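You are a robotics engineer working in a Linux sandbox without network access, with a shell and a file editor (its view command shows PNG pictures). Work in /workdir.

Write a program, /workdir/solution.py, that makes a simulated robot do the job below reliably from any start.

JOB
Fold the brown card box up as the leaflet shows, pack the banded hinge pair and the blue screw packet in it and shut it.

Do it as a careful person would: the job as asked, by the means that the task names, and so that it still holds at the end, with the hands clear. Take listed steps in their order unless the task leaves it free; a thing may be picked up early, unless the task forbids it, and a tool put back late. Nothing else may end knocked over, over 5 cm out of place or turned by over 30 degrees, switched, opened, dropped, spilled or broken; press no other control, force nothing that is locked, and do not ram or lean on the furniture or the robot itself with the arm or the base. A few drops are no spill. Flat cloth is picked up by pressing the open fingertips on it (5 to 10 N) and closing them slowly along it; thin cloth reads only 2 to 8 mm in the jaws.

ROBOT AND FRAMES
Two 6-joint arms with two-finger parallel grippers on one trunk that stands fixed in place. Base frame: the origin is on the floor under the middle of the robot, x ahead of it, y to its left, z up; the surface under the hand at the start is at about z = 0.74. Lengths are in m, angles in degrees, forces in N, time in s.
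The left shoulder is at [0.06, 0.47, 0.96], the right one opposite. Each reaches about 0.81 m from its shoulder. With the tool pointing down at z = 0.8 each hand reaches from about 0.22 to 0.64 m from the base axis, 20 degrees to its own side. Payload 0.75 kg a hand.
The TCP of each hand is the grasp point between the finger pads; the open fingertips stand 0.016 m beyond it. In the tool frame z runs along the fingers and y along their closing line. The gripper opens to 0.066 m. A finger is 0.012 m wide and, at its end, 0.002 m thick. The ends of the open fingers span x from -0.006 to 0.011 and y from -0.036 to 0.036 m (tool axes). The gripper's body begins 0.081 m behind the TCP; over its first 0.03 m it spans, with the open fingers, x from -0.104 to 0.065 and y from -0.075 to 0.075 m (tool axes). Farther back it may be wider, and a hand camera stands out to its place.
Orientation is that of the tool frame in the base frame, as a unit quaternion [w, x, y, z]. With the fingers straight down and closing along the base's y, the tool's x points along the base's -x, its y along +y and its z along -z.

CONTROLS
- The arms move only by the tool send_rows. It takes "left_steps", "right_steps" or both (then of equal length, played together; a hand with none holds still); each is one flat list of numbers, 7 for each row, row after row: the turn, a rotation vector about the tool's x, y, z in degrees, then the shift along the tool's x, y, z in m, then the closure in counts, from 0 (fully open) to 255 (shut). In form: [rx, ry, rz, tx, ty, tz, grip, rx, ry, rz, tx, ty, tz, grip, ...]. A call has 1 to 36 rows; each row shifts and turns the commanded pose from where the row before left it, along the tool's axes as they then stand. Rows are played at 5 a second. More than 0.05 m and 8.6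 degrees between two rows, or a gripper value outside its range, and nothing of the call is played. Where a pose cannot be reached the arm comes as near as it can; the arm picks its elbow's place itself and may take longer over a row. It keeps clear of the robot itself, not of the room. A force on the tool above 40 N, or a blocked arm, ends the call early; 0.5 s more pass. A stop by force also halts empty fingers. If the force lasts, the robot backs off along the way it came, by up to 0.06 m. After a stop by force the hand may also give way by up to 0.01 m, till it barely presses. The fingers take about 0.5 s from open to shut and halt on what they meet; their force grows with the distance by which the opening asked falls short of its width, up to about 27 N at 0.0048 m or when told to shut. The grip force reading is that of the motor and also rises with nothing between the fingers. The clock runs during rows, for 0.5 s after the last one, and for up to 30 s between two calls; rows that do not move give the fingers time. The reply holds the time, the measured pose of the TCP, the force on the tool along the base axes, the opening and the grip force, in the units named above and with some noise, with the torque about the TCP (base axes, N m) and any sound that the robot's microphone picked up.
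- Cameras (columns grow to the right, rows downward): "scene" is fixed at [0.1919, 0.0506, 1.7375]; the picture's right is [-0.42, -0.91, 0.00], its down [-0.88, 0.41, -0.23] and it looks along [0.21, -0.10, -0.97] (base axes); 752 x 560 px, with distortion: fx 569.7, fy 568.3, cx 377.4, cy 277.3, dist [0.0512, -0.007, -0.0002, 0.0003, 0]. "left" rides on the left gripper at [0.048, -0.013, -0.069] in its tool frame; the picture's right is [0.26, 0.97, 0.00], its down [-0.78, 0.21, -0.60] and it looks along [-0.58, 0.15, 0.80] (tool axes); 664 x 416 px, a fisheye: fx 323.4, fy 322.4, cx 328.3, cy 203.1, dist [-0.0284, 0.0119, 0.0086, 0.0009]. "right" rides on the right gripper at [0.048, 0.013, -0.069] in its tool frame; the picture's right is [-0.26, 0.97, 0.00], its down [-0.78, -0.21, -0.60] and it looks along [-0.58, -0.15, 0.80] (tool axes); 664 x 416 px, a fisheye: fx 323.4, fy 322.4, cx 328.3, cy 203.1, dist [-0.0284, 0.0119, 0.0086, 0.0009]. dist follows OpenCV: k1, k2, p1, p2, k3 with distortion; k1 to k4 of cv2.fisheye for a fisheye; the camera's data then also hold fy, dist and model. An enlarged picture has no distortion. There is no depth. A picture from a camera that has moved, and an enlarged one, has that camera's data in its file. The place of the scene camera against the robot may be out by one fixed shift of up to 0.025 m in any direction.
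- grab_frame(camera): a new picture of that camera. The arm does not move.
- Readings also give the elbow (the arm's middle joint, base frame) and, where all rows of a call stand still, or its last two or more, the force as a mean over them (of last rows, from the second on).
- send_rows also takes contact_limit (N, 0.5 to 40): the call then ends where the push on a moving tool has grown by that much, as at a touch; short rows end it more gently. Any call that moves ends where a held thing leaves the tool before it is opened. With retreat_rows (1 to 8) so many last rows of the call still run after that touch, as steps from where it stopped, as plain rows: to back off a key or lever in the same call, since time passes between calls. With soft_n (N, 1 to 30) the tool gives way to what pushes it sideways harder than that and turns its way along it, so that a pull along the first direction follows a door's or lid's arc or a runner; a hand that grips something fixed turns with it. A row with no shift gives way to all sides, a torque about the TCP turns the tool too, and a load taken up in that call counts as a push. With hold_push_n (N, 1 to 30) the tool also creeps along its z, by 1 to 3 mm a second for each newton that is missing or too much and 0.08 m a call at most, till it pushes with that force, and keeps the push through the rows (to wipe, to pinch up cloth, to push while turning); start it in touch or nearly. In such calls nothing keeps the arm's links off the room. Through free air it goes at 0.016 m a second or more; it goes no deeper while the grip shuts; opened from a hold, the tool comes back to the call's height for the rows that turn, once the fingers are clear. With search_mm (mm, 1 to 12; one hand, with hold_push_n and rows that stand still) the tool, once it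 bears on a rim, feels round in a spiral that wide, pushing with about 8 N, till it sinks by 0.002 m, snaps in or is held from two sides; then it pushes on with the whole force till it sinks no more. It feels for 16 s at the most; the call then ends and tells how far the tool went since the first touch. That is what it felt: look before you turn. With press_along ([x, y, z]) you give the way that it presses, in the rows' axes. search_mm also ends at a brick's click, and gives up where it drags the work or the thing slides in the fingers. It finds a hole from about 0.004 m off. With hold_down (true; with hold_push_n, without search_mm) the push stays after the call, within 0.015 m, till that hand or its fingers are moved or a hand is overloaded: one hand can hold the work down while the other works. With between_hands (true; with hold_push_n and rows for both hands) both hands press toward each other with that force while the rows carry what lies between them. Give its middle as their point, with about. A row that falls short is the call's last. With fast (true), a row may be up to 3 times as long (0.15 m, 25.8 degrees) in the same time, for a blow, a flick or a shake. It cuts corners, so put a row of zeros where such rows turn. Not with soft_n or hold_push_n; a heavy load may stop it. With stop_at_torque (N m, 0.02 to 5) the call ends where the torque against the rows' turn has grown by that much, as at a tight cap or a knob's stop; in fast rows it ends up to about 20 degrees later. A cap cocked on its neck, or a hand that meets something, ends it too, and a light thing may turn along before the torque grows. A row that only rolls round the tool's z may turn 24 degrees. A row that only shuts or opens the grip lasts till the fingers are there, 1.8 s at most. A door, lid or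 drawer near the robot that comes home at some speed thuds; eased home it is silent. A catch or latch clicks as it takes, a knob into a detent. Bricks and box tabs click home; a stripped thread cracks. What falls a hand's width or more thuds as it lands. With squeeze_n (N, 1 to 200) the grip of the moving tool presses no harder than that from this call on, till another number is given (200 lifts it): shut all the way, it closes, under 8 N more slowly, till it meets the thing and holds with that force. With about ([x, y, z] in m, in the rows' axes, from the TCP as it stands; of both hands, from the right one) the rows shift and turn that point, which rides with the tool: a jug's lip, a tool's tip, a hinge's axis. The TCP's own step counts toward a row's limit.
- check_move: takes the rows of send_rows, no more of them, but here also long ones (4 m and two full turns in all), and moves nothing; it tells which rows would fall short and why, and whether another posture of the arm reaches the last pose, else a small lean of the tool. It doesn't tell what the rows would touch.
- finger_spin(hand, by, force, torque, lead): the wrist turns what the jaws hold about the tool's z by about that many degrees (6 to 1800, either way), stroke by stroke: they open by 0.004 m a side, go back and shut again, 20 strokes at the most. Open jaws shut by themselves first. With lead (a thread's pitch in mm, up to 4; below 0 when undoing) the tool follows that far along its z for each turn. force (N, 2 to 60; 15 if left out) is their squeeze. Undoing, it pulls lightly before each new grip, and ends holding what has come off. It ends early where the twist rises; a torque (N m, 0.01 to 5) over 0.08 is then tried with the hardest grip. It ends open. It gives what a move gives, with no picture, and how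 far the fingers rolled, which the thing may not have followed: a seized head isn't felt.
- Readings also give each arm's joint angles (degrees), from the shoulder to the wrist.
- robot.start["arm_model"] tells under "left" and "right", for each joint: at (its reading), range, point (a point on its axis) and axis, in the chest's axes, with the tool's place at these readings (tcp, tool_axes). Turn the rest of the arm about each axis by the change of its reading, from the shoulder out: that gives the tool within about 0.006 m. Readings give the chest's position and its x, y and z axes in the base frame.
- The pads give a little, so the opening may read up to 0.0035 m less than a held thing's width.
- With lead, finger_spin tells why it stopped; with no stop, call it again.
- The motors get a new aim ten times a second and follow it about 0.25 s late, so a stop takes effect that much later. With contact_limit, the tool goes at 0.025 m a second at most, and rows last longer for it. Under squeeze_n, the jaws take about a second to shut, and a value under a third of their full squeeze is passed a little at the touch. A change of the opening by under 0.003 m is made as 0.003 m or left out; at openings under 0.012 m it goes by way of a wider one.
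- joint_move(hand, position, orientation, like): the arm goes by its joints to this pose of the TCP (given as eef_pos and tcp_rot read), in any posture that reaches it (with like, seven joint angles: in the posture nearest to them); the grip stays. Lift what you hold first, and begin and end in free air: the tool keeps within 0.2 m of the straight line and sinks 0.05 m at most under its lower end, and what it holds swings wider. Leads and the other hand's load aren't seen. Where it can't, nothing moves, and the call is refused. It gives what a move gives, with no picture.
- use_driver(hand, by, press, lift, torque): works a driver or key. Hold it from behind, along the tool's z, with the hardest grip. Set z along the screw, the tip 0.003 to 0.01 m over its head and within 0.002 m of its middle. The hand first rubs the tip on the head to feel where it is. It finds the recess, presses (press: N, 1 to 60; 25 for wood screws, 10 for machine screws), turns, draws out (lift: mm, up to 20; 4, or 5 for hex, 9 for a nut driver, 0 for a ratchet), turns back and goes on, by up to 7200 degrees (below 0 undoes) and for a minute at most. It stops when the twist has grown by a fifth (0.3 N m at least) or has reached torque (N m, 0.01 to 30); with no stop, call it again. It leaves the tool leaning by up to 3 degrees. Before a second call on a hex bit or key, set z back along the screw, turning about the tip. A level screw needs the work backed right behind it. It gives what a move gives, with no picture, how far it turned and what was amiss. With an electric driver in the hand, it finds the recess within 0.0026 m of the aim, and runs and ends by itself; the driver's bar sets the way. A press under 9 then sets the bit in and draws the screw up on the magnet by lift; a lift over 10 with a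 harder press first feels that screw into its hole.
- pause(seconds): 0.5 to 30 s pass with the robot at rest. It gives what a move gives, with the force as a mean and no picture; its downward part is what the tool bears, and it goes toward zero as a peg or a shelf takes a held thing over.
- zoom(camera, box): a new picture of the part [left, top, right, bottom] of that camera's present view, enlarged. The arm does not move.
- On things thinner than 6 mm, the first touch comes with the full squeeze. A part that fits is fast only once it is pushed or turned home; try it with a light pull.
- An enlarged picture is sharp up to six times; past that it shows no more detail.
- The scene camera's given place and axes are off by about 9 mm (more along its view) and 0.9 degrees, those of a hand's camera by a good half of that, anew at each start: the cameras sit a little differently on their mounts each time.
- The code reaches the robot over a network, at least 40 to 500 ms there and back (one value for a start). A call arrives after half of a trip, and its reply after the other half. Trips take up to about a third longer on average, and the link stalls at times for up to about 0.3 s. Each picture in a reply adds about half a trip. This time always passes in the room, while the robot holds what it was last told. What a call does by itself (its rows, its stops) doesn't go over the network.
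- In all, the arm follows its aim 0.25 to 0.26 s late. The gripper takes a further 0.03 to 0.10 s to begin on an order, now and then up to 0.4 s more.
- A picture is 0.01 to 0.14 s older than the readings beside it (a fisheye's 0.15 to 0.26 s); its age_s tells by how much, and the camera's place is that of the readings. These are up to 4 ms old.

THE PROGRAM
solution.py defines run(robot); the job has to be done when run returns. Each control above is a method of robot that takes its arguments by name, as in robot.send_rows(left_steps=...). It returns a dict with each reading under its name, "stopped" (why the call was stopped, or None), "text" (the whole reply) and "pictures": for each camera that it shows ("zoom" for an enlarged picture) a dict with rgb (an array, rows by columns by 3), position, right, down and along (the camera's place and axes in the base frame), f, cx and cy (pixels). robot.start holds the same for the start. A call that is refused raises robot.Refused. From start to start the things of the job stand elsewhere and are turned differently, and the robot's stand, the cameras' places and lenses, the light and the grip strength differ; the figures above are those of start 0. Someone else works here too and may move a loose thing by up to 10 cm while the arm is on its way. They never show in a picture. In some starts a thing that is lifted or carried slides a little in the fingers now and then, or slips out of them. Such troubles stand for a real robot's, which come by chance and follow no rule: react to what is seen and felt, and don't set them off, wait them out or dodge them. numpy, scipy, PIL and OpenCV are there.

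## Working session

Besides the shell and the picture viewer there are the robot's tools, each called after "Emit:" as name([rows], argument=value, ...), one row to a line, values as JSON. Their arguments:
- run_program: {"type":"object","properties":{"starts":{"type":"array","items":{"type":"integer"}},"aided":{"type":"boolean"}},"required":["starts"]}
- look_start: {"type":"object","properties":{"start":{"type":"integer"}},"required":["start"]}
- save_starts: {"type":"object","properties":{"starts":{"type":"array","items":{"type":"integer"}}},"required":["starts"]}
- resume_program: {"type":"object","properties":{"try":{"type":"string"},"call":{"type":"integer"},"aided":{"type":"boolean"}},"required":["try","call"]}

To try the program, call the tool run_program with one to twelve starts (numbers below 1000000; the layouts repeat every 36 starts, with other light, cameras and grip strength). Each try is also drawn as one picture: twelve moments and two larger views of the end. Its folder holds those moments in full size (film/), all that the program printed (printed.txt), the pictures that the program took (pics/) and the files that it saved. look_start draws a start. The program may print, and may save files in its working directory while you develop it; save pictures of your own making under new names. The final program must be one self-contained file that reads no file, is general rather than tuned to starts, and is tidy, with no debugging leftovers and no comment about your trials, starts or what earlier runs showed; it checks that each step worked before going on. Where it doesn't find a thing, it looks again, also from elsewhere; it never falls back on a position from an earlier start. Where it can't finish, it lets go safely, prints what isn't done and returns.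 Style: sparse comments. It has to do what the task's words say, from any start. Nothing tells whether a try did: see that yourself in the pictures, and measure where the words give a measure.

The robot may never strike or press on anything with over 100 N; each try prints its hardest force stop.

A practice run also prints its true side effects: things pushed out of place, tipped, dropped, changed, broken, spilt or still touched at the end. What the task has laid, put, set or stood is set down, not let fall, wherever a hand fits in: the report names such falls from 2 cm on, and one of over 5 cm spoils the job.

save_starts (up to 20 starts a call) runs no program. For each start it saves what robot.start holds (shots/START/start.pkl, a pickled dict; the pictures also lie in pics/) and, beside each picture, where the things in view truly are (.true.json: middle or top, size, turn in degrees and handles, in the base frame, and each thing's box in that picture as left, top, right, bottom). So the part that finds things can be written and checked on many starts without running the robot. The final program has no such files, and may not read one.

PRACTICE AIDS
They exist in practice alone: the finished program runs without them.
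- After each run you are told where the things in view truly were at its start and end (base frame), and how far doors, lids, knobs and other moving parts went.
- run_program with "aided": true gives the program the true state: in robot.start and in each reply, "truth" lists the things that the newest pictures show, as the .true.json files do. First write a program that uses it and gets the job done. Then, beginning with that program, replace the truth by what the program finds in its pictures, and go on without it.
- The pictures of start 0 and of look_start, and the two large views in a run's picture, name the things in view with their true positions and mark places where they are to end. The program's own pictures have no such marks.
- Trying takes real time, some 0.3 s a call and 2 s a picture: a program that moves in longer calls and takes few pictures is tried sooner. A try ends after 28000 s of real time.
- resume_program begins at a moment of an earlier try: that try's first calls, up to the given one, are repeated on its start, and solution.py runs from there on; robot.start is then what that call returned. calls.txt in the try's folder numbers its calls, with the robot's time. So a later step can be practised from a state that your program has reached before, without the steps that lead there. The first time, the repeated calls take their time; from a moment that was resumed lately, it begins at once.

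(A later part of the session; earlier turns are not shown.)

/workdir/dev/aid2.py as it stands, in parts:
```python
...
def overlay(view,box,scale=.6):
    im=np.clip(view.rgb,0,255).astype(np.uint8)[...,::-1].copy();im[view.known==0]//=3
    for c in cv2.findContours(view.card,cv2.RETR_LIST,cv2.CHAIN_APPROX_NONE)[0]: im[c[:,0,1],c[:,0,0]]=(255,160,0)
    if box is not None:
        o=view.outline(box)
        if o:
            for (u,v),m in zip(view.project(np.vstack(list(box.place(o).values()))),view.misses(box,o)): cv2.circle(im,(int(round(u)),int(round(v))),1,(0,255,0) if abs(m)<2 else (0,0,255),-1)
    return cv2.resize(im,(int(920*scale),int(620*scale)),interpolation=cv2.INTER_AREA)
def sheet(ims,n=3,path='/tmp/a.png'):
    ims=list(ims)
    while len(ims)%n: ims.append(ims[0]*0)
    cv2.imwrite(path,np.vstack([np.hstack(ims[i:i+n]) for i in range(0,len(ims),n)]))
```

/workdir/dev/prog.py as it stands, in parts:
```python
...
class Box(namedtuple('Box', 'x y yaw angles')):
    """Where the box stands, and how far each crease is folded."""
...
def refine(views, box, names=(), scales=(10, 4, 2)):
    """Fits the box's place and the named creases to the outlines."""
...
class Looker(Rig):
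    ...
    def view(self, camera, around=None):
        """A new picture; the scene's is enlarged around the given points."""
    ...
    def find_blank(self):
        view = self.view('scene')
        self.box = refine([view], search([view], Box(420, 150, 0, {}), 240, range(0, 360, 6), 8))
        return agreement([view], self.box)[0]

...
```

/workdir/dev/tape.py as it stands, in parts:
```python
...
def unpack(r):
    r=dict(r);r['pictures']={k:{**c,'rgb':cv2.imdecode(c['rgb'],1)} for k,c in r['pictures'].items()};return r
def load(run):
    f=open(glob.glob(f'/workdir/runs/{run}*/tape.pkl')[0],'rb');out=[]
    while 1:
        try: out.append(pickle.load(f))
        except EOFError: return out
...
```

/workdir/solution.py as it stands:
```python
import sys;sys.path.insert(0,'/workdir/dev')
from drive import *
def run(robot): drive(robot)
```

Emit:
run_program(starts=[0,8,33,24], aided=true)

```text
start 0: the program ran to its end; ended at 212 s after 83 calls; force stops 0; side effects: none; picture: runs/038_start0/film.png
truly, at the start (base frame, m): brown card box middle [0.42, 0.078, 0.741], turned 34.0 degrees; banded hinge pair middle [0.337, -0.206, 0.749], turned 88.0 degrees; brown card box inside top [0.419, 0.079, 0.743], turned 34.0 degrees; blue screw packet middle [0.57, -0.271, 0.751], turned -58.0 degrees; brown card box back wall middle [0.365, 0.158, 0.741], turned to -0.0 degrees (shut 90.0, open 0.0); brown card box left back ear middle [0.273, 0.095, 0.741], turned to 0.0 degrees (shut 90.0, open 0.0); brown card box left side middle [0.327, 0.015, 0.741], turned to 0.0 degrees (shut 90.0, open 0.0); steel rod middle [0.437, -0.368, 0.809], turned -90.0 degrees; brown card box lid middle [0.314, 0.234, 0.741], turned to -0.0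 degrees (shut 90.0, open 0.0); brown card box left lid wing middle [0.229, 0.179, 0.741], turned to 0.0 degrees (shut 90.0, open 0.0); brown card box front wall middle [0.474, -0.002, 0.741], turned to -0.0 degrees (shut 90.0, open 0.0); brown card box right back ear middle [0.458, 0.22, 0.741], turned to 0.0 degrees (shut 90.0, open 0.0); brown card box left front ear middle [0.382, -0.065, 0.741], turned to -0.0 degrees (shut 90.0, open 0.0); brown card box right side middle [0.512, 0.141, 0.741], turned to -0.0 degrees (shut 90.0, open 0.0); brass finial middle [0.374, -0.368, 0.769], turned -90.0 degrees; brown card box wall top middle [0.49, -0.025, 0.741], turned to -0.0 degrees (shut 90.0, open 0.0)
truly, at the end (base frame, m): brown card box middle [0.415, 0.162, 0.741], turned 36.0 degrees; banded hinge pair middle [0.337, -0.206, 0.749], turned 88.0 degrees; brown card box inside top [0.414, 0.164, 0.743], turned 36.0 degrees; blue screw packet middle [0.57, -0.271, 0.751], turned -58.0 degrees; brown card box left front ear middle [0.382, 0.018, 0.742], turned to 0.0 degrees (shut 90.0, open 0.0); brown card box inner wall middle [0.505, 0.038, 0.742], turned to 0.0 degrees (shut 90.0, open 0.0); brown card box right lid wing middle [0.385, 0.376, 0.742], turned to 0.0 degrees (shut 90.0, open 0.0); brown card box wall top middle [0.488, 0.061, 0.742], turned to 0.0 degrees (shut 90.0, open 0.0); brown card box front wall middle [0.472, 0.084, 0.742], turned to 0.0 degrees (shut 90.0, open 0.0); brown card box left side middle [0.325, 0.097, 0.742], turned to 0.1 degrees (shut 90.0, open 0.0); brown card box lid flap middle [0.254, 0.386, 0.741], turned to -0.0 degrees (shut 90.0, open 0.0); brown card box lid middle [0.305, 0.315, 0.742], turned to -0.0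 degrees (shut 90.0, open 0.0); brown card box right back ear middle [0.449, 0.305, 0.742], turned to 0.1 degrees (shut 90.0, open 0.0); steel rod middle [0.437, -0.368, 0.809], turned -90.0 degrees; brown card box left back ear middle [0.268, 0.175, 0.742], turned to 0.2 degrees (shut 90.0, open 0.0); brass finial middle [0.374, -0.368, 0.769], turned -90.0 degrees
truly, parts that move: brown card box back wall turns from 90 (shut) to 0 (open) degrees: -0 at the start, -0 to 0.1 on the way, 0 at the end; brown card box left back ear turns from 90 (shut) to 0 (open) degrees: 0 at the start, 0 to 0.2 on the way, 0.2 at the end; brown card box left side turns from 90 (shut) to 0 (open) degrees: 0 at the start, 0 to 0.1 on the way, 0.1 at the end; brown card box lid turns from 90 (shut) to 0 (open) degrees: -0 at the start, -0.1 to -0 on the way, -0 at the end; brown card box left lid wing turns from 90 (shut) to 0 (open) degrees: 0 at the start, 0 to 0 on the way, 0 at the end; brown card box front wall turns from 90 (shut) to 0 (open) degrees: -0 at the start, -0 to -0 on the way, 0 at the end; brown card box right back ear turns from 90 (shut) to 0 (open) degrees: 0 at the start, 0 to 0.1 on the way, 0.1 at the end; brown card box left front ear turns from 90 (shut) to 0 (open) degrees: -0 at the start, -0 to -0 on the way, 0 at the end
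FAILED raise_sides the box does not slide to its place

start 8: the program ran to its end; ended at 1275 s after 489 calls; force stops 0; side effects: none; picture: runs/038_start8/film.png
truly, at the start (base frame, m): brown card box middle [0.319, 0.019, 0.741], turned -8.0 degrees; banded hinge pair middle [0.394, -0.216, 0.749], turned -168.0 degrees; brown card box inside top [0.319, 0.021, 0.743], turned -8.0 degrees; blue screw packet middle [0.519, -0.212, 0.751], turned -133.0 degrees; steel rod middle [0.387, -0.368, 0.809], turned -90.0 degrees; lugged wing middle [0.455, -0.404, 0.805], turned 90.0 degrees; black coil spring middle [0.387, -0.428, 0.791], turned -90.0 degrees; brass finial middle [0.324, -0.368, 0.769], turned -90.0 degrees; parts board middle [0.389, -0.398, 0.765], turned -90.0 degrees; brass tension collar middle [0.324, -0.428, 0.755], turned -90.0 degrees; brown card box back wall middle [0.332, 0.115, 0.741], turned to -0.0 degrees (shut 90.0, open 0.0); brown card box right back ear middle [0.442, 0.099, 0.741], turned to 0.0 degrees (shut 90.0, open 0.0); brown card box right side middle [0.429, 0.004, 0.741], turned to -0.0 degrees (shut 90.0, open 0.0); brown card box lid middle [0.344, 0.206, 0.741], turned to -0.0 degrees (shut 90.0, open 0.0); brown card box left back ear middle [0.221, 0.13, 0.741], turned to 0.0 degrees (shut 90.0, open 0.0); brown card box left side middle [0.208, 0.034, 0.741], turned to -0.0 degrees (shut 90.0, open 0.0)
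truly, at the end (base frame, m): brown card box middle [0.355, 0.167, 0.741], turned 6.0 degrees; banded hinge pair middle [0.394, -0.216, 0.749], turned -168.0 degrees; brown card box inside top [0.354, 0.169, 0.743], turned 6.0 degrees; blue screw packet middle [0.519, -0.212, 0.751], turned -133.0 degrees; brown card box lid middle [0.334, 0.354, 0.742], turned to -0.2 degrees (shut 90.0, open 0.0); brown card box lid flap middle [0.324, 0.44, 0.741], turned to 0.1 degrees (shut 90.0, open 0.0); steel rod middle [0.387, -0.368, 0.809], turned -90.0 degrees; brown card box left lid wing middle [0.233, 0.346, 0.742], turned to 0.2 degrees (shut 90.0, open 0.0); brown card box left back ear middle [0.288, 0.228, 0.767], turned to 89.4 degrees (shut 90.0, open 0.0); brown card box right lid wing middle [0.433, 0.368, 0.742], turned to 0.2 degrees (shut 90.0, open 0.0); brown card box back wall middle [0.344, 0.263, 0.742], turned to 0.1 degrees (shut 90.0, open 0.0); brown card box right back ear middle [0.406, 0.243, 0.767], turned to 87.4 degrees (shut 90.0, open 0.0); brass finial middle [0.324, -0.368, 0.769], turned -90.0 degrees; lugged wing middle [0.455, -0.404, 0.805], turned 90.0 degrees; black coil spring middle [0.387, -0.428, 0.791], turned -90.0 degrees; brown card box left side middle [0.268, 0.157, 0.767], turned to 88.6 degrees (shut 90.0, open 0.0)
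truly, parts that move: brown card box back wall turns from 90 (shut) to 0 (open) degrees: -0 at the start, -1.9 to 3.5 on the way, 0.1 at the end; brown card box right back ear turns from 90 (shut) to 0 (open) degrees: 0 at the start, -23.7 to 153.9 on the way, 87.4 at the end; brown card box right side turns from 90 (shut) to 0 (open) degrees: -0 at the start, -0 to 144.6 on the way, 88.6 at the end; brown card box lid turns from 90 (shut) to 0 (open) degrees: -0 at the start, -1 to 0.2 on the way, -0.2 at the end; brown card box left back ear turns from 90 (shut) to 0 (open) degrees: 0 at the start, -9.9 to 150.6 on the way, 89.4 at the end; brown card box left side turns from 90 (shut) to 0 (open) degrees: -0 at the start, -0 to 139.4 on the way, 88.6 at the end; brown card box lid flap turns from 90 (shut) to 0 (open) degrees: 0 at the start, 0 to 0.2 on the way, 0.1 at the end; brown card box inner wall turns from 90 (shut) to 0 (open) degrees: -0 at the start, -0.2 to 108.2 on the way, 102.3 at the end
FAILED fold_front the front wall does not lock

start 33: the program ran to its end; ended at 206 s after 82 calls; force stops 0; side effects: none; picture: runs/038_start33/film.png
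truly, at the start (base frame, m): brown card box middle [0.399, 0.129, 0.741], turned -17.0 degrees; banded hinge pair middle [0.374, -0.119, 0.749], turned 165.0 degrees; brown card box inside top [0.399, 0.131, 0.743], turned -17.0 degrees; blue screw packet middle [0.618, -0.204, 0.751], turned -18.0 degrees; brown card box back wall middle [0.426, 0.222, 0.741], turned to -0.0 degrees (shut 90.0, open 0.0); brown card box left side middle [0.291, 0.161, 0.741], turned to -0.0 degrees (shut 90.0, open 0.0); brown card box front wall middle [0.371, 0.037, 0.741], turned to -0.0 degrees (shut 90.0, open 0.0); brown card box left back ear middle [0.319, 0.253, 0.741], turned to 0.0 degrees (shut 90.0, open 0.0); brown card box right side middle [0.506, 0.098, 0.741], turned to -0.0 degrees (shut 90.0, open 0.0); brown card box right back ear middle [0.533, 0.19, 0.741], turned to 0.0 degrees (shut 90.0, open 0.0); brown card box wall top middle [0.363, 0.009, 0.741], turned to -0.0 degrees (shut 90.0, open 0.0); brown card box left front ear middle [0.264, 0.068, 0.741], turned to -0.0 degrees (shut 90.0, open 0.0); brown card box lid middle [0.452, 0.31, 0.741], turned to -0.0 degrees (shut 90.0, open 0.0); brown card box right front ear middle [0.478, 0.004, 0.741], turned to -0.0 degrees (shut 90.0, open 0.0); brown card box inner wall middle [0.355, -0.017, 0.741], turned to -0.0 degrees (shut 90.0, open 0.0); brown card box left lid wing middle [0.356, 0.342, 0.741], turned to 0.0 degrees (shut 90.0, open 0.0)
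truly, at the end (base frame, m): brown card box middle [0.395, 0.172, 0.742], turned -16.0 degrees; banded hinge pair middle [0.374, -0.119, 0.749], turned 165.0 degrees; brown card box inside top [0.396, 0.173, 0.743], turned -16.0 degrees; blue screw packet middle [0.618, -0.204, 0.751], turned -18.0 degrees; brown card box inner wall middle [0.354, 0.024, 0.742], turned to 0.0 degrees (shut 90.0, open 0.0); brown card box wall top middle [0.362, 0.051, 0.741], turned to 0.0 degrees (shut 90.0, open 0.0); brown card box left lid wing middle [0.35, 0.383, 0.742], turned to 0.1 degrees (shut 90.0, open 0.0); brown card box lid flap middle [0.469, 0.437, 0.742], turned to -0.0 degrees (shut 90.0, open 0.0); brown card box right front ear middle [0.476, 0.048, 0.742], turned to 0.0 degrees (shut 90.0, open 0.0); brown card box front wall middle [0.369, 0.079, 0.741], turned to -0.0 degrees (shut 90.0, open 0.0); brown card box lid middle [0.446, 0.353, 0.742], turned to 0.0 degrees (shut 90.0, open 0.0); steel rod middle [0.437, -0.318, 0.809], turned -90.0 degrees; brown card box left front ear middle [0.262, 0.108, 0.742], turned to 0.0 degrees (shut 90.0, open 0.0); brass finial middle [0.374, -0.318, 0.769], turned -90.0 degrees; brown card box left back ear middle [0.314, 0.294, 0.742], turned to 0.1 degrees (shut 90.0, open 0.0); brown card box right side middle [0.503, 0.142, 0.742], turned to 0.1 degrees (shut 90.0, open 0.0)
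truly, parts that move: brown card box back wall turns from 90 (shut) to 0 (open) degrees: -0 at the start, -0 to 0.1 on the way, -0 at the end; brown card box left side turns from 90 (shut) to 0 (open) degrees: -0 at the start, -0 to 0.1 on the way, 0.1 at the end; brown card box front wall turns from 90 (shut) to 0 (open) degrees: -0 at the start, -0 to -0 on the way, -0 at the end; brown card box left back ear turns from 90 (shut) to 0 (open) degrees: 0 at the start, 0 to 0.1 on the way, 0.1 at the end; brown card box right side turns from 90 (shut) to 0 (open) degrees: -0 at the start, -0 to 0.1 on the way, 0.1 at the end; brown card box right back ear turns from 90 (shut) to 0 (open) degrees: 0 at the start, 0 to 0.1 on the way, 0.1 at the end; brown card box wall top turns from 90 (shut) to 0 (open) degrees: -0 at the start, -0 to -0 on the way, 0 at the end; brown card box left front ear turns from 90 (shut) to 0 (open) degrees: -0 at the start, -0 to -0 on the way, 0 at the end
FAILED raise_sides the box does not slide to its place

start 24: the program ran to its end; ended at 222 s after 86 calls; force stops 0; side effects: none; picture: runs/038_start24/film.png
truly, at the start (base frame, m): brown card box middle [0.448, 0.073, 0.741], turned 36.0 degrees; banded hinge pair middle [0.318, -0.144, 0.749], turned 166.0 degrees; brown card box inside top [0.447, 0.074, 0.743], turned 36.0 degrees; blue screw packet middle [0.586, -0.177, 0.751], turned 170.0 degrees; brown card box left back ear middle [0.301, 0.085, 0.741], turned to 0.0 degrees (shut 90.0, open 0.0); brown card box back wall middle [0.391, 0.151, 0.741], turned to -0.0 degrees (shut 90.0, open 0.0); brown card box left side middle [0.358, 0.007, 0.741], turned to -0.0 degrees (shut 90.0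, open 0.0); brown card box left lid wing middle [0.254, 0.168, 0.741], turned to 0.0 degrees (shut 90.0, open 0.0); brown card box lid middle [0.337, 0.225, 0.741], turned to -0.0 degrees (shut 90.0, open 0.0); steel rod middle [0.387, -0.268, 0.809], turned -90.0 degrees; brass finial middle [0.324, -0.268, 0.769], turned -90.0 degrees; brown card box right back ear middle [0.482, 0.216, 0.741], turned to 0.0 degrees (shut 90.0, open 0.0); brown card box left front ear middle [0.415, -0.072, 0.741], turned to -0.0 degrees (shut 90.0, open 0.0); brown card box lid flap middle [0.286, 0.295, 0.741], turned to 0.0 degrees (shut 90.0, open 0.0); brown card box front wall middle [0.505, -0.005, 0.741], turned to -0.0 degrees (shut 90.0, open 0.0); brown card box right lid wing middle [0.417, 0.287, 0.741], turned to 0.0 degrees (shut 90.0, open 0.0)
truly, at the end (base frame, m): brown card box middle [0.416, 0.16, 0.741], turned 39.0 degrees; banded hinge pair middle [0.318, -0.144, 0.749], turned 166.0 degrees; brown card box inside top [0.415, 0.162, 0.743], turned 39.0 degrees; blue screw packet middle [0.586, -0.177, 0.751], turned 170.0 degrees; brown card box left front ear middle [0.391, 0.015, 0.742], turned to -0.0 degrees (shut 90.0, open 0.0); steel rod middle [0.387, -0.268, 0.809], turned -90.0 degrees; brown card box right lid wing middle [0.375, 0.373, 0.742], turned to 0.0 degrees (shut 90.0, open 0.0); brown card box left side middle [0.33, 0.09, 0.742], turned to 0.2 degrees (shut 90.0, open 0.0); brown card box inner wall middle [0.513, 0.041, 0.742], turned to 0.0 degrees (shut 90.0, open 0.0); brown card box wall top middle [0.495, 0.063, 0.742], turned to 0.0 degrees (shut 90.0, open 0.0); brown card box front wall middle [0.477, 0.085, 0.742], turned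 to 0.0 degrees (shut 90.0, open 0.0); brass finial middle [0.324, -0.268, 0.769], turned -90.0 degrees; brown card box lid flap middle [0.244, 0.375, 0.741], turned to -0.0 degrees (shut 90.0, open 0.0); lugged wing middle [0.455, -0.304, 0.805], turned 90.0 degrees; brown card box right back ear middle [0.443, 0.305, 0.742], turned to 0.1 degrees (shut 90.0, open 0.0); brown card box lid middle [0.298, 0.307, 0.742], turned to -0.0 degrees (shut 90.0, open 0.0)
truly, parts that move: brown card box left back ear turns from 90 (shut) to 0 (open) degrees: 0 at the start, 0 to 0.2 on the way, 0.2 at the end; brown card box back wall turns from 90 (shut) to 0 (open) degrees: -0 at the start, -0 to 0.1 on the way, 0 at the end; brown card box left side turns from 90 (shut) to 0 (open) degrees: -0 at the start, -0 to 0.2 on the way, 0.2 at the end; brown card box left lid wing turns from 90 (shut) to 0 (open) degrees: 0 at the start, 0 to 0.1 on the way, 0.1 at the end; brown card box lid turns from 90 (shut) to 0 (open) degrees: -0 at the start, -0 to -0 on the way, -0 at the end; brown card box right back ear turns from 90 (shut) to 0 (open) degrees: 0 at the start, 0 to 0.1 on the way, 0.1 at the end; brown card box left front ear turns from 90 (shut) to 0 (open) degrees: -0 at the start, -0 to -0 on the way, -0 at the end; brown card box lid flap turns from 90 (shut) to 0 (open) degrees: 0 at the start, 0 to 0 on the way, -0 at the end
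FAILED raise_sides the box does not slide to its place
```

```bash
cd /workdir; for s in 0 24 33; do echo == $s; grep -A3 CAL runs/038_start$s/log.txt; grep -A9 "## raise_sides" runs/038_start$s/log.txt | cut -c1-140; done; echo; grep -A3 CAL runs/038_start8/log.txt; grep -E "LOOK|##|!" runs/038_start8/log.txt | cut -c1-170
```

```text
== 0
CAL [0.99, 0.99, 0.97, 0.99, 1.0, 0.72, 0.99, 1.0, 0.94, 0.95, 0.99, 1.0, 0.94, 1.0, 0.94, 0.99, 0.96, 0.99, 0.98] [-6.1  0.7  0.9] 
 [-0.9 -0.3  0.3  2.   1.8 -1.  -0.6  2.3 -1.7 -0.1 -0.3 -0.4 -0.1] 
 [ 0.8  0.   0.4 -2.4  1.  -0.5  3.5 -5.   4.6  0.1 -0.3 -0.2  0. ] 
 [ 12.3 -10.3  -8.8   0.4   0.1  -0.6  -0.1]
## raise_sides 43 t122
44 hold/sw |l e[2,0,-3] F[-4,4,1] w66/0 |r e[1,-1,0] F[-2,-2,-1] w66/0 @420,78,34.4
45 hold/mo |l e[-1,2,0] F[0,-1,1] w66/0 @420,78,34.4
46 hold/mo |l e[0,-1,0] F[5,-4,12] w66/0 @420,78,34.4
47 tow/mo |l e[-3,-5,0] F[0,-4,12] w66/0 @420,141,35.8
48 tow/mo |l e[-7,-11,0] F[-1,-8,14] w65/0 @420,142,35.7
49 slide/mo |l e[-1,-2,0] F[0,0,-2] w66/0 @423,146,36.0
50 look/st |l e[-1,1,-1] F[4,1,0] w66/0 |r e[-3,-1,-2] F[-4,-4,-1] w66/0 @423,146,36.0
LOOK 53 t146 [-19.3   1.4 -18.2] BAD agree 0.16
54 hold/sw |l e[-2,-2,0] F[-4,3,1] w66/0 |r e[2,-2,1] F[3,2,1] w66/0 @423,146,36.0
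== 24
CAL [0.97, 0.98, 1.0, 1.0, 0.99, 0.99, 0.97, 1.0, 1.0, 0.98, 0.96, 0.98, 0.94, 0.92, 0.96, 0.99, 0.9, 1.0, 1.0] [ 0.8 -0.8 -0.2] 
 [-0.5  0.  -0.1  1.6 -0.2  3.2  2.5  4.9 -2.6 -0.  -0.3 -0.6  0.1] 
 [-0.4 -0.1 -0.3  0.6  1.3  0.2 -5.1 -3.4  5.7 -0.2  0.4  0.4 -0.2] 
 [10.9 -8.2  7.9  0.9  0.3  0.5 -0.1]
## raise_sides 46 t135
47 hold/sw |l e[1,-2,2] F[-5,6,0] w66/0 |r e[-1,-2,0] F[-2,0,1] w66/0 @448,73,36.0
48 hold/mo |l e[0,0,-1] F[2,-1,2] w66/0 @448,73,36.0
49 hold/mo |l e[0,1,-1] F[2,-2,16] w66/0 @448,73,36.1
50 tow/mo |l e[1,-4,-1] F[6,-7,13] w66/0 @423,146,38.6
51 tow/mo |l e[0,-3,-1] F[3,-6,10] w66/0 @420,153,39.0
52 slide/mo |l e[1,0,-3] F[-1,0,-3] w66/0 @420,154,39.0
53 look/st |l e[1,1,-2] F[3,2,-1] w66/0 |r e[1,2,2] F[-2,-3,-1] w66/0 @420,154,39.1
LOOK 56 t158 [-10.4  -6.7 -20. ] BAD agree 0.13
57 hold/sw |l e[0,1,-2] F[-4,3,0] w66/0 |r e[0,-2,-2] F[3,1,1] w66/0 @420,154,39.0
== 33
CAL [0.99, 0.97, 0.99, 0.98, 0.96, 0.96, 0.96, 0.99, 0.97, 0.97, 0.98, 0.92, 0.87, 0.92, 0.97, 0.85, 0.85, 0.93, 0.91] [-5.5 -0.4  0.3] 
 [ 0.6 -0.1  0.1 -1.3  1.2  2.2 -6.1 -3.2 -1.4 -0.3 -0.1  0.1 -0.7] 
 [ 0.2 -0.   0.3 -0.9  1.5 -0.9 -4.5 -5.3 12.   0.  -0.  -0.1 -0.2] 
 [ -6.4 -12.3  -0.2  -0.1   0.9   0.9  -0.2]
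## raise_sides 42 t126
43 hold/sw |l e[-4,-3,-3] F[-3,3,-1] w66/0 |r e[0,0,-1] F[-2,-1,-1] w66/0 @399,129,-16.6
44 hold/mo |l e[-2,1,-2] F[1,1,1] w66/0 @399,129,-16.6
45 hold/mo |l e[0,0,0] F[1,-3,13] w66/0 @399,129,-16.6
46 tow/mo |l e[-3,-3,0] F[2,-6,12] w66/0 @399,160,-15.8
47 tow/mo |l e[-7,-7,0] F[-3,-6,15] w66/0 @399,161,-15.9
48 slide/mo |l e[2,-1,0] F[0,0,-3] w66/0 @402,166,-15.8
49 look/st |l e[0,-1,0] F[4,2,0] w66/0 |r e[2,-2,-2] F[-3,-4,-1] w66/0 @402,166,-16.1
LOOK 52 t149 [-5.4 -1.1 -0. ] BAD agree 0.95
53 hold/sw |l e[-1,0,0] F[-2,2,2] w66/0 |r e[1,1,2] F[2,2,2] w66/0 @402,166,-15.8

CAL [0.89, 0.91, 0.98, 1.0, 0.92, 0.98, 0.98, 0.96, 1.0, 0.99, 0.92, 0.98, 0.99, 0.91, 1.0, 0.94, 0.91, 0.98, 0.97] [-4.7 -0.4  0. ] 
 [ 2.1  0.4 -0.3 -4.5  0.1 -1.2 -4.1  1.5 -1.8 -0.3 -0.3 -0.3 -0.4] 
 [ 0.4  0.2 -0.  -1.4  0.9  1.7 -7.  -0.5  5.   0.1 -0.1  0.1 -0.2] 
 [ 0.1  7.3 19.5  0.2 -0.2  0.6 -0.4]
## get_ready 0 t0
## raise_sides 47 t147
LOOK 57 t173 [-3.6 -0.6 -0.1]  agree 0.88
LOOK 67 t193 [-3.4 -0.1  0.1]  agree 0.85
LOOK 82 t224 [-3.4 -0.4 -0.3] fs9-5  agree 0.88
LOOK 92 t243 [-3.3 -0.5 -0.2]  agree 0.88
LOOK 107 t273 [-3.6 -0.3 -0.1] fs20-6  agree 0.88
LOOK 120 t311 [-3.1 -0.5  0.1] fs33+1  agree 0.87
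LOOK 133 t340 [-3.4 -0.7  0. ] fs45+4  agree 0.88
LOOK 146 t370 [-3.3 -0.2  0.1] fs58+3  agree 0.86
LOOK 157 t428 [-3.1 -0.4 -0.1] fs86-2  agree 0.79
LOOK 167 t448 [-2.7 -0.2  0. ]  agree 0.82
LOOK 182 t479 [-3.2 -0.1 -0. ] ns21+0  agree 0.85
189 let_go/mo |l e[-3,0,0] F[-7,2,13] w48/0 ns56 @432,179,4.2 !row 1 (left hand): SLIP
LOOK 196 t509 [-2.8 -0.3 -0. ] ns31-0  agree 0.82
LOOK 209 t539 [-3.5 -0.7 -0.1] ns48+1  agree 0.81
LOOK 222 t570 [-3.2 -0.7 -0.1] ns64+1  agree 0.77
228 press_over/mo |l e[-3,0,0] F[-6,2,18] w20/0 nbe-10 ns139 nfe-10 @455,185,7.1 !row 26 (left hand): SLIP
LOOK 234 t630 [-4.3 -0.5  0.2] ns81+2 BAD agree 0.81
## fold_ears 234 t630
LOOK 244 t650 [-3.2 -0.5 -0.1]  agree 0.89
LOOK 269 t745 [-3.3  0.1 -0.1]  agree 0.87
LOOK 294 t837 [-3.3 -0.4 -0.1]  agree 0.86
## fold_front 294 t837
LOOK 311 t876 [-3.  -0.8 -0. ] iw13+2  agree 0.90
LOOK 321 t896 [-3.4 -0.8 -0. ]  agree 0.90
LOOK 336 t940 [-2.5 -0.9  0.3] fw50+2 iw15+1  agree 0.82
LOOK 346 t962 [-3.2 -0.5 -0.2]  agree 0.72
LOOK 378 t1036 [-3.3 -1.4  0.2] fw52+1 wt52-34 iw56+41 BAD agree 0.90
LOOK 388 t1059 [-3.4 -1.8  0. ]  agree 0.90
LOOK 398 t1079 [-3.2 -1.  -0.2]  agree 0.84
LOOK 408 t1098 [-3.1 -0.5 -0.2]  agree 0.83
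LOOK 440 t1171 [-4.1 -0.5  0.1] fw90+1 wt78-35 iw101-72 nbe76+13 BAD agree 0.81
LOOK 450 t1193 [-2.8  0.2  0.1]  agree 0.90
LOOK 460 t1213 [-2.9  0.1 -0. ]  agree 0.89
LOOK 489 t1274 [ -1.6 -19.1  -0.2] fw90+16 wt77-29 iw102-94 nbe89-13 BAD agree 0.40
```

```bash
cd /workdir; awk '$1>=347 && $1<=376 || $1>=409 && $1<=438' runs/038_start8/log.txt | cut -c1-150 | sed 's/_front//'
```

```text
347 hold/sw |l e[-2,0,-1] F[1,0,2] w21/0 |r e[1,1,0] F[3,1,1] w66/0 @349,143,-2.4
348 hold/mo |l e[2,-1,1] F[-3,1,2] w0/0 @349,143,-2.4
349 hold/mo |l e[1,1,-1] F[7,-6,15] w0/0 @348,144,-2.2
350 roll/sw |r e[1,0,-1] F[-3,-3,2] w30/0 @348,144,-2.5
351 roll/mo |r e[1,1,1] F[-2,-3,1] w30/0 @348,144,-2.4
352 roll/mo |r e[0,0,1] F[-3,-4,2] w30/0 fw85 @348,144,-2.4
353 roll/mo |r e[-2,4,7] F[3,10,3] w16/24 fs89 ns89 iw71 wt91 ffe90 fw89 @348,144,-2.2
354 roll/mo |r e[-2,4,7] F[2,6,11] w16/24 @348,144,-2.2
355 <lambda>/mo |l e[3,-1,1] F[1,0,-3] w0/0 @348,144,-2.2
356 <lambda>/sw |l e[0,0,0] F[4,0,1] w66/0 @348,144,-2.2
357 tow/mo |r e[0,3,7] F[0,5,5] w16/22 iw74 wt89 @350,44,-0.4
358 tow/mo |r e[1,4,7] F[0,3,4] w16/23 @349,39,0.2
359 rock/mo |r e[2,0,8] F[2,-1,9] w15/18 iw81 wt84 @350,41,0.4
360 rock/mo |r e[3,0,8] F[2,0,8] w15/18 @352,47,0.4
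361 rock/mo |r e[2,4,8] F[-2,1,8] w15/18 @351,46,0.2
362 rock/mo |r e[1,4,8] F[-1,0,7] w15/19 @350,38,0.0
363 rock/mo |r e[1,5,8] F[-2,-1,8] w14/19 @350,37,0.0
364 rock/mo |r e[0,4,8] F[-2,-2,9] w14/18 @349,35,0.0
365 rock/mo |r e[0,5,7] F[-1,1,7] w14/19 @349,35,-0.2
366 rock/mo |r e[0,5,7] F[0,0,9] w15/20 @349,34,-0.4
367 rock/mo |r e[0,5,7] F[-2,-1,6] w15/21 iw84 @349,32,0.0
368 rock/mo |r e[0,6,6] F[-2,-2,8] w15/22 iw89 wt78 nfe91 @349,31,-0.2
369 rock/mo |r e[0,5,6] F[-2,-2,6] w16/21 @349,29,0.0
370 rock/mo |r e[0,4,6] F[-2,-4,6] w17/21 @349,27,-0.2
371 rock/mo |r e[0,5,5] F[-3,-3,7] w18/21 iw92 ffe92 @349,27,0.0
372 rock/mo |r e[-1,5,5] F[-4,-5,8] w18/22 iw95 wt74 @349,26,-0.2
373 rock/mo |r e[0,2,2] F[-2,-2,2] w34/1 iw80 ffe89 @349,20,0.0
374 rock/mo |r e[-1,0,2] F[-1,-2,-3] w33/0 fs87 ns82 iw56 wt52 fw52 nfe88 @348,8,0.2
375 look/st |l e[1,0,3] F[-2,1,0] w66/0 |r e[1,-2,1] F[3,3,1] w66/0 @348,8,0.0
409 hold/sw |l e[0,-1,2] F[1,1,1] w14/0 |r e[0,-1,2] F[2,0,2] w66/0 @352,150,3.4
410 hold/mo |l e[2,0,0] F[-3,0,2] w0/0 @352,150,3.4
411 hold/mo |l e[-4,1,-1] F[2,-2,21] w0/0 @352,150,3.4
412 roll/sw |r e[1,0,-4] F[-2,-4,1] w31/0 @352,150,3.4
413 roll/mo |r e[1,-1,0] F[-3,-3,2] w31/0 @352,150,3.4
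414 roll/mo |r e[1,-1,5] F[-4,-8,9] w48/3 nbe78 ns88 fw79 nfe110 @352,150,3.4
415 roll/mo |r e[1,9,24] F[2,9,11] w33/21 ns91 iw87 wt26 fw86 nfe112 @352,151,3.6
416 roll/mo |r e[2,8,23] F[-4,-7,19] w32/23 iw94 wt22 nfe108 @352,151,3.8
417 <lambda>/mo |l e[0,-1,1] F[-1,0,-3] w0/0 iw97 nfe106 @352,151,4.3
418 <lambda>/sw |l e[0,0,2] F[3,1,0] w66/0 iw99 @352,151,4.3
419 tow/mo |r e[3,14,23] F[3,9,12] w26/25 nfe103 @349,52,0.6
420 tow/mo |r e[4,13,23] F[3,9,14] w25/22 @345,34,0.6
421 rock/mo |r e[4,8,26] F[-3,-2,18] w21/19 wt26 @346,34,0.6
422 rock/mo |r e[6,9,26] F[-2,-6,21] w19/18 wt32 ffe94 fw91 nfe101 @347,38,0.4
423 rock/mo |r e[4,5,11] F[-1,-3,13] w12/17 ns88 wt73 ffe90 nfe90 @347,36,0.0
424 rock/mo |r e[2,6,7] F[0,-1,8] w12/19 @344,29,0.0
425 rock/mo |r e[1,6,6] F[-2,0,6] w12/18 @344,26,-0.2
426 rock/mo |r e[1,5,5] F[-2,-1,7] w12/18 @344,24,-0.4
427 rock/mo |r e[0,5,4] F[-1,-2,5] w12/18 @343,22,-0.4
428 rock/mo |r e[0,4,3] F[-1,-1,5] w12/19 iw101 @343,20,-0.5
429 rock/mo |r e[0,3,2] F[-2,-4,4] w12/19 iw103 wt70 @343,18,-0.6
430 rock/mo |r e[0,3,2] F[-2,-4,4] w12/20 @343,18,-0.4
431 rock/mo |r e[0,4,1] F[-3,-3,3] w10/21 iw108 wt72 @343,18,-0.4
432 rock/mo |r e[0,4,2] F[-2,-2,5] w11/21 iw105 wt75 @343,18,-0.6
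433 rock/mo |r e[-1,5,2] F[-3,-2,4] w12/21 bw3 iw103 wt77 @343,17,-0.4
434 rock/mo |r e[-1,5,3] F[0,0,5] w13/21 @342,17,-0.7
435 rock/mo |r e[-2,1,-2] F[-1,-2,0] w34/0 bw-0 iw101 @342,15,-0.7
436 rock/mo |r e[-1,2,2] F[0,-1,-2] w34/0 @342,15,-0.7
437 look/st |l e[1,0,-1] F[-2,1,0] w66/0 |r e[0,0,0] F[4,3,1] w66/0 @342,15,-0.9
```

```bash
cd /workdir; awk '$1>=69 && $1<=78 || $1>=95 && $1<=102 || $1>=108 && $1<=116 || $1>=297 && $1<=306 || $1>=325 && $1<=332' runs/038_start8/log.txt | cut -c1-150 | sed 's/_front//; s/_edge//'; grep -E "rock|shut" runs/033_start25/printed.txt | head -12 | cut -c1-120
```

```text
69 lift/mo |l e[-3,4,-3] F[-4,1,1] w60/0 @401,177,-0.9
70 lift/mo |l e[3,0,-2] F[8,-5,17] w60/2 @401,177,-0.9
71 lift/mo |l e[2,1,-2] F[3,-3,14] w60/1 @401,177,-0.9
72 lift/mo |l e[1,1,-2] F[7,-4,20] w59/0 @401,178,-0.9
73 lift/mo |l e[0,1,-2] F[12,-6,19] w53/7 @400,178,-0.6
74 lift/mo |l e[-8,5,-6] F[-4,3,22] w37/0 fs9 @395,179,0.7
75 let_go/mo |l e[-1,4,0] F[-4,4,13] w38/0 @396,178,0.4
76 let_go/mo |l e[1,2,-1] F[-1,-1,13] w65/0 @399,177,0.4
77 let_go/mo |l e[4,-1,3] F[-5,2,1] w66/0 @399,177,0.4
78 let_go/mo |l e[3,1,4] F[0,0,-2] w66/0 @399,177,0.3
95 lift/mo |l e[0,-1,-2] F[0,-4,19] w60/0 @422,179,1.1
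96 lift/mo |l e[0,-1,-2] F[5,-4,13] w60/1 @422,179,1.1
97 lift/mo |l e[-2,0,-2] F[0,1,16] w59/0 @421,179,0.9
98 lift/mo |l e[-1,0,-2] F[12,-4,20] w54/7 @422,179,1.1
99 lift/mo |l e[-8,3,-3] F[-1,3,20] w46/6 fs51 @410,181,2.0
100 let_go/mo |l e[-3,1,-1] F[-1,2,8] w45/0 fs22 @412,180,1.1
101 let_go/mo |l e[-1,-1,-1] F[1,-1,10] w65/0 @414,179,1.3
102 let_go/mo |l e[2,-3,4] F[-6,3,1] w66/0 @415,179,1.3
108 close_in/sw |l e[-1,-1,-2] F[-5,4,0] w66/0 |r e[0,-1,1] F[2,1,2] w66/0 @415,179,1.3
109 close_in/mo |l e[-2,2,0] F[0,0,2] w66/0 @415,179,1.3
110 close_in/mo |l e[1,1,1] F[6,-3,-2] w66/0 @414,179,1.1
111 close_in/mo |l e[-1,2,-1] F[6,-2,20] w66/0 fs20 @412,179,0.9
112 stroke/mo |l e[-2,6,-1] F[4,0,14] w51/2 fs66 @405,180,1.6
113 let_go/mo |l e[1,6,0] F[1,3,10] w50/1 @405,180,1.6
114 let_go/mo |l e[0,5,-1] F[3,-1,12] w64/0 fs33 @405,180,1.6
115 let_go/mo |l e[1,0,1] F[-5,4,0] w66/0 @405,180,1.6
116 let_go/mo |l e[1,0,2] F[1,0,-2] w66/0 @405,180,1.6
297 lift/mo |l e[-1,1,-2] F[-1,-1,16] w58/2 @409,174,4.0
298 lift/mo |l e[-1,1,-2] F[6,-10,18] w58/2 @409,174,4.0
299 lift/mo |l e[-1,0,-2] F[5,-8,18] w57/1 @409,174,4.0
300 lift/mo |l e[-1,2,-3] F[3,-7,20] w56/0 @409,174,4.0
301 lift/mo |l e[-2,2,-3] F[6,-13,19] w53/8 @409,176,3.3
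302 lift/mo |l e[-4,8,-2] F[-5,6,25] w50/5 iw32 wt14 @408,182,2.7
303 let_go/mo |l e[-1,3,0] F[-3,3,13] w47/3 iw35 wt12 @408,179,4.0
304 let_go/mo |l e[-1,1,-1] F[2,-1,10] w64/0 iw13 wt1 @409,178,3.8
305 let_go/mo |l e[2,-1,1] F[-5,6,0] w66/0 @409,178,3.8
306 let_go/mo |l e[1,-1,2] F[0,0,-2] w66/0 @409,178,3.9
325 scoop/sw |r e[-2,-1,0] F[-3,-3,1] w66/0 @400,198,1.3
326 scoop/mo |r e[0,1,0] F[-3,-4,1] w66/0 @400,198,1.4
327 scoop/mo |r e[1,-1,0] F[-3,-5,1] w66/0 wt5 @400,198,1.4
328 scoop/mo |r e[1,-4,-6] F[-2,-3,-4] w66/1 iw20 wt10 fw22 @400,198,1.6
329 scoop/mo |r e[3,-2,2] F[-4,-8,2] w66/1 fw87 @400,199,1.6
331 scoop/mo |r e[0,0,1] F[1,-1,-2] w66/0 iw15 wt5 fw50 @400,199,1.4
332 <lambda>/mo |l e[4,0,0] F[-1,0,-3] w1/0 @400,199,1.3
212 rock -3 |r e[0,1,0] F[-3,-4,9] w8/18 iw113 wt67 @361,45,-6.0
213 rock -6 |r e[0,1,0] F[-1,-4,8] w9/18 iw109 wt71 @361,45,-6.0
214 rock -9 |r e[0,2,0] F[-1,-3,7] w10/16 iw105 wt75 @361,45,-6.0
215 rock -12 |r e[0,3,0] F[-2,-2,10] w10/17 iw101 wt80 @361,45,-6.0 heard: click, click
216 rock -15 |r e[0,3,1] F[-3,-5,8] w11/17  @361,45,-6.0
```

```bash
cd /workdir; head -14 runs/033_start25/solution.py | cut -c1-330; head -12 runs/033_start25/printed.txt | cut -c1-130; grep -n "def get_ready" -A3 src/g_job.py | head -2; ls runs/038_start8/film
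```

```text
import sys;sys.path.insert(0,'/workdir/dev')
from m2 import *
def run(robot):
    c=Count(robot);s=Job(c,OFF25);h='right';a=s.arms[h];a.way=a.way._replace(gap=0)
    s.say('now',h);w=a.way;top=s.at((-20,-73.1,50),np.eye(3)).tip
    for k in(-3,-6,-9,-12,-15):
        Q=turn(rz(s.yaw)@X*k);s.move(h,Way(top+Q@(w.tip-top),Q@w.R,0,-3*Z),spin=1.5,squeeze_n=16);s.say(f'rock {k}',h)
    w=a.way
    for g in(12,15,18,24,34): s.move(h,w._replace(gap=g),rows=3);s.say('open',h)
    s.move(h,Way(w.tip+Z*50,w.R,34,np.zeros(3)),speed=10);s.say('up',h);s.look()
    if s.angle['front wall']>80:
        s.move(h,s.at((-20,-68.3,62),tool(0,0),0),rows=4);s.move(h,s.at((-20,-68.3,54),tool(0,0),0),s.at((-20,-68.3,53),tool(0,0),0,-25*Z),rows=5);s.say('press',h)
        s.move(h,s.at((-20,-68.3,90),tool(0,0),0),rows=5);s.say('up',h)
    s.park('right');s.snap();s.say('end')
211 now |r e[0,0,0] F[0,0,6] w8/33 fw90 iw116 lbe88 lfe90 ls89 rbe92 rfe90 rs90 wt64 @361,45,-6.0
212 rock -3 |r e[0,1,0] F[-3,-4,9] w8/18 iw113 wt67 @361,45,-6.0
213 rock -6 |r e[0,1,0] F[-1,-4,8] w9/18 iw109 wt71 @361,45,-6.0
214 rock -9 |r e[0,2,0] F[-1,-3,7] w10/16 iw105 wt75 @361,45,-6.0
215 rock -12 |r e[0,3,0] F[-2,-2,10] w10/17 iw101 wt80 @361,45,-6.0 heard: click, click
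216 rock -15 |r e[0,3,1] F[-3,-5,8] w11/17  @361,45,-6.0
217 open |r e[-3,-3,-11] F[-2,-3,2] w14/5  @360,41,-6.0
218 open |r e[-3,-3,-11] F[-1,-4,2] w14/5  @360,41,-6.0
219 open |r e[-4,-4,-14] F[-1,-1,0] w17/0 iw99 @360,40,-6.0
220 open |r e[-4,-4,-14] F[0,-2,1] w25/0  @360,40,-6.0
221 open |r e[-4,-4,-14] F[-1,-2,1] w34/0  @360,40,-6.0
222 up |r e[-2,1,-4] F[0,0,-2] w34/0  @360,40,-6.0
38:    def get_ready(self):
39-        for _ in range(3):
00_0s.png
01_35s.png
02_74s.png
03_134s.png
04_198s.png
05_278s.png
06_352s.png
07_517s.png
08_731s.png
09_980s.png
10_1092s.png
11_1275s.png
```

```bash
cd /workdir; cat > dev/off.py <<'E'
"""Dev only: rebuild views from a tape."""
import sys,pickle;sys.path.insert(0,'/workdir/dev')
from aid2 import *
from tape import load,unpack
class Play:
    Refused=RuntimeError
    def __init__(s,run):
        s.run=run;s.t=load(run);s.start=unpack(next(r for n,k,r in s.t if r['pictures']))
    def grab_frame(s,**k): return unpack(s.t[s.i][2])
    zoom=grab_frame
def view_at(j,i):
    rb=j.robot;rb.i=i;j.reading=next(r for n,k,r in rb.t[i::-1] if 'left_eef_pos' in r);n,k,r=rb.t[i]
    return j.view(k['camera'],np.zeros((1,3))+(400,0,740) if n=='zoom' else None)
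def opened(run,cls=Job):
    import glob
    j=cls(Play(run));d=pickle.load(open(sorted(glob.glob(f'/workdir/runs/{run}/state_*.pkl'))[0],'rb'));j.__dict__.update(d);j.box=Box(*j.box);return j
def looks(j):
    for n,before,names,T in pickle.load(open(f'/workdir/runs/{j.robot.run}/looks.pkl','rb')):
        i=n
        while j.robot.t[i][0] in('zoom','grab_frame'): i-=1
        yield n,Box(*before),names,Box(*T),lambda i=i,n=n:[view_at(j,k) for k in range(i+1,n+1)]
def calibration_views(run,cls=Job):
    j=cls(Play(run));I=[i for i,x in enumerate(j.robot.t) if x[0] in('zoom','grab_frame')];view_at(j,I[0]);j.find_blank()
    return j,[view_at(j,i) for i in I[1:20]]
E
cat > /tmp/v.py <<'E'
import sys;sys.path.insert(0,'/workdir/dev')
from off import *
j=opened('038_start8');ims=[]
for n,before,names,T,V in looks(j):
    if n in(82,294,440):
        V=V();b=refine(V,T);print(n,np.array(b[:3])-T[:3],[np.array(refine([v],T)[:3])-T[:3] for v in V]);ims+=[overlay(v,b,.55) for v in V]
sheet(ims)
E
python /tmp/v.py
```

```text
82 [-3.4 -0.4 -0.2] [array([-3.6, -0.9, -0.1]), array([-2.8, -0.6, -0.4]), array([-3.5,  0.1, -0.1])]
294 [-3.3 -0.5 -0.1] [array([-4.2, -0.8, -0.1]), array([-2. , -0.8, -0.2]), array([-3.1, -0.2, -0.1])]
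440 [-3.6 -0.6  0.2] [array([-3.7, -0.3,  0.1]), array([-4.3, -2. ,  0. ]), array([-2.9,  1.2,  0.4])]
```

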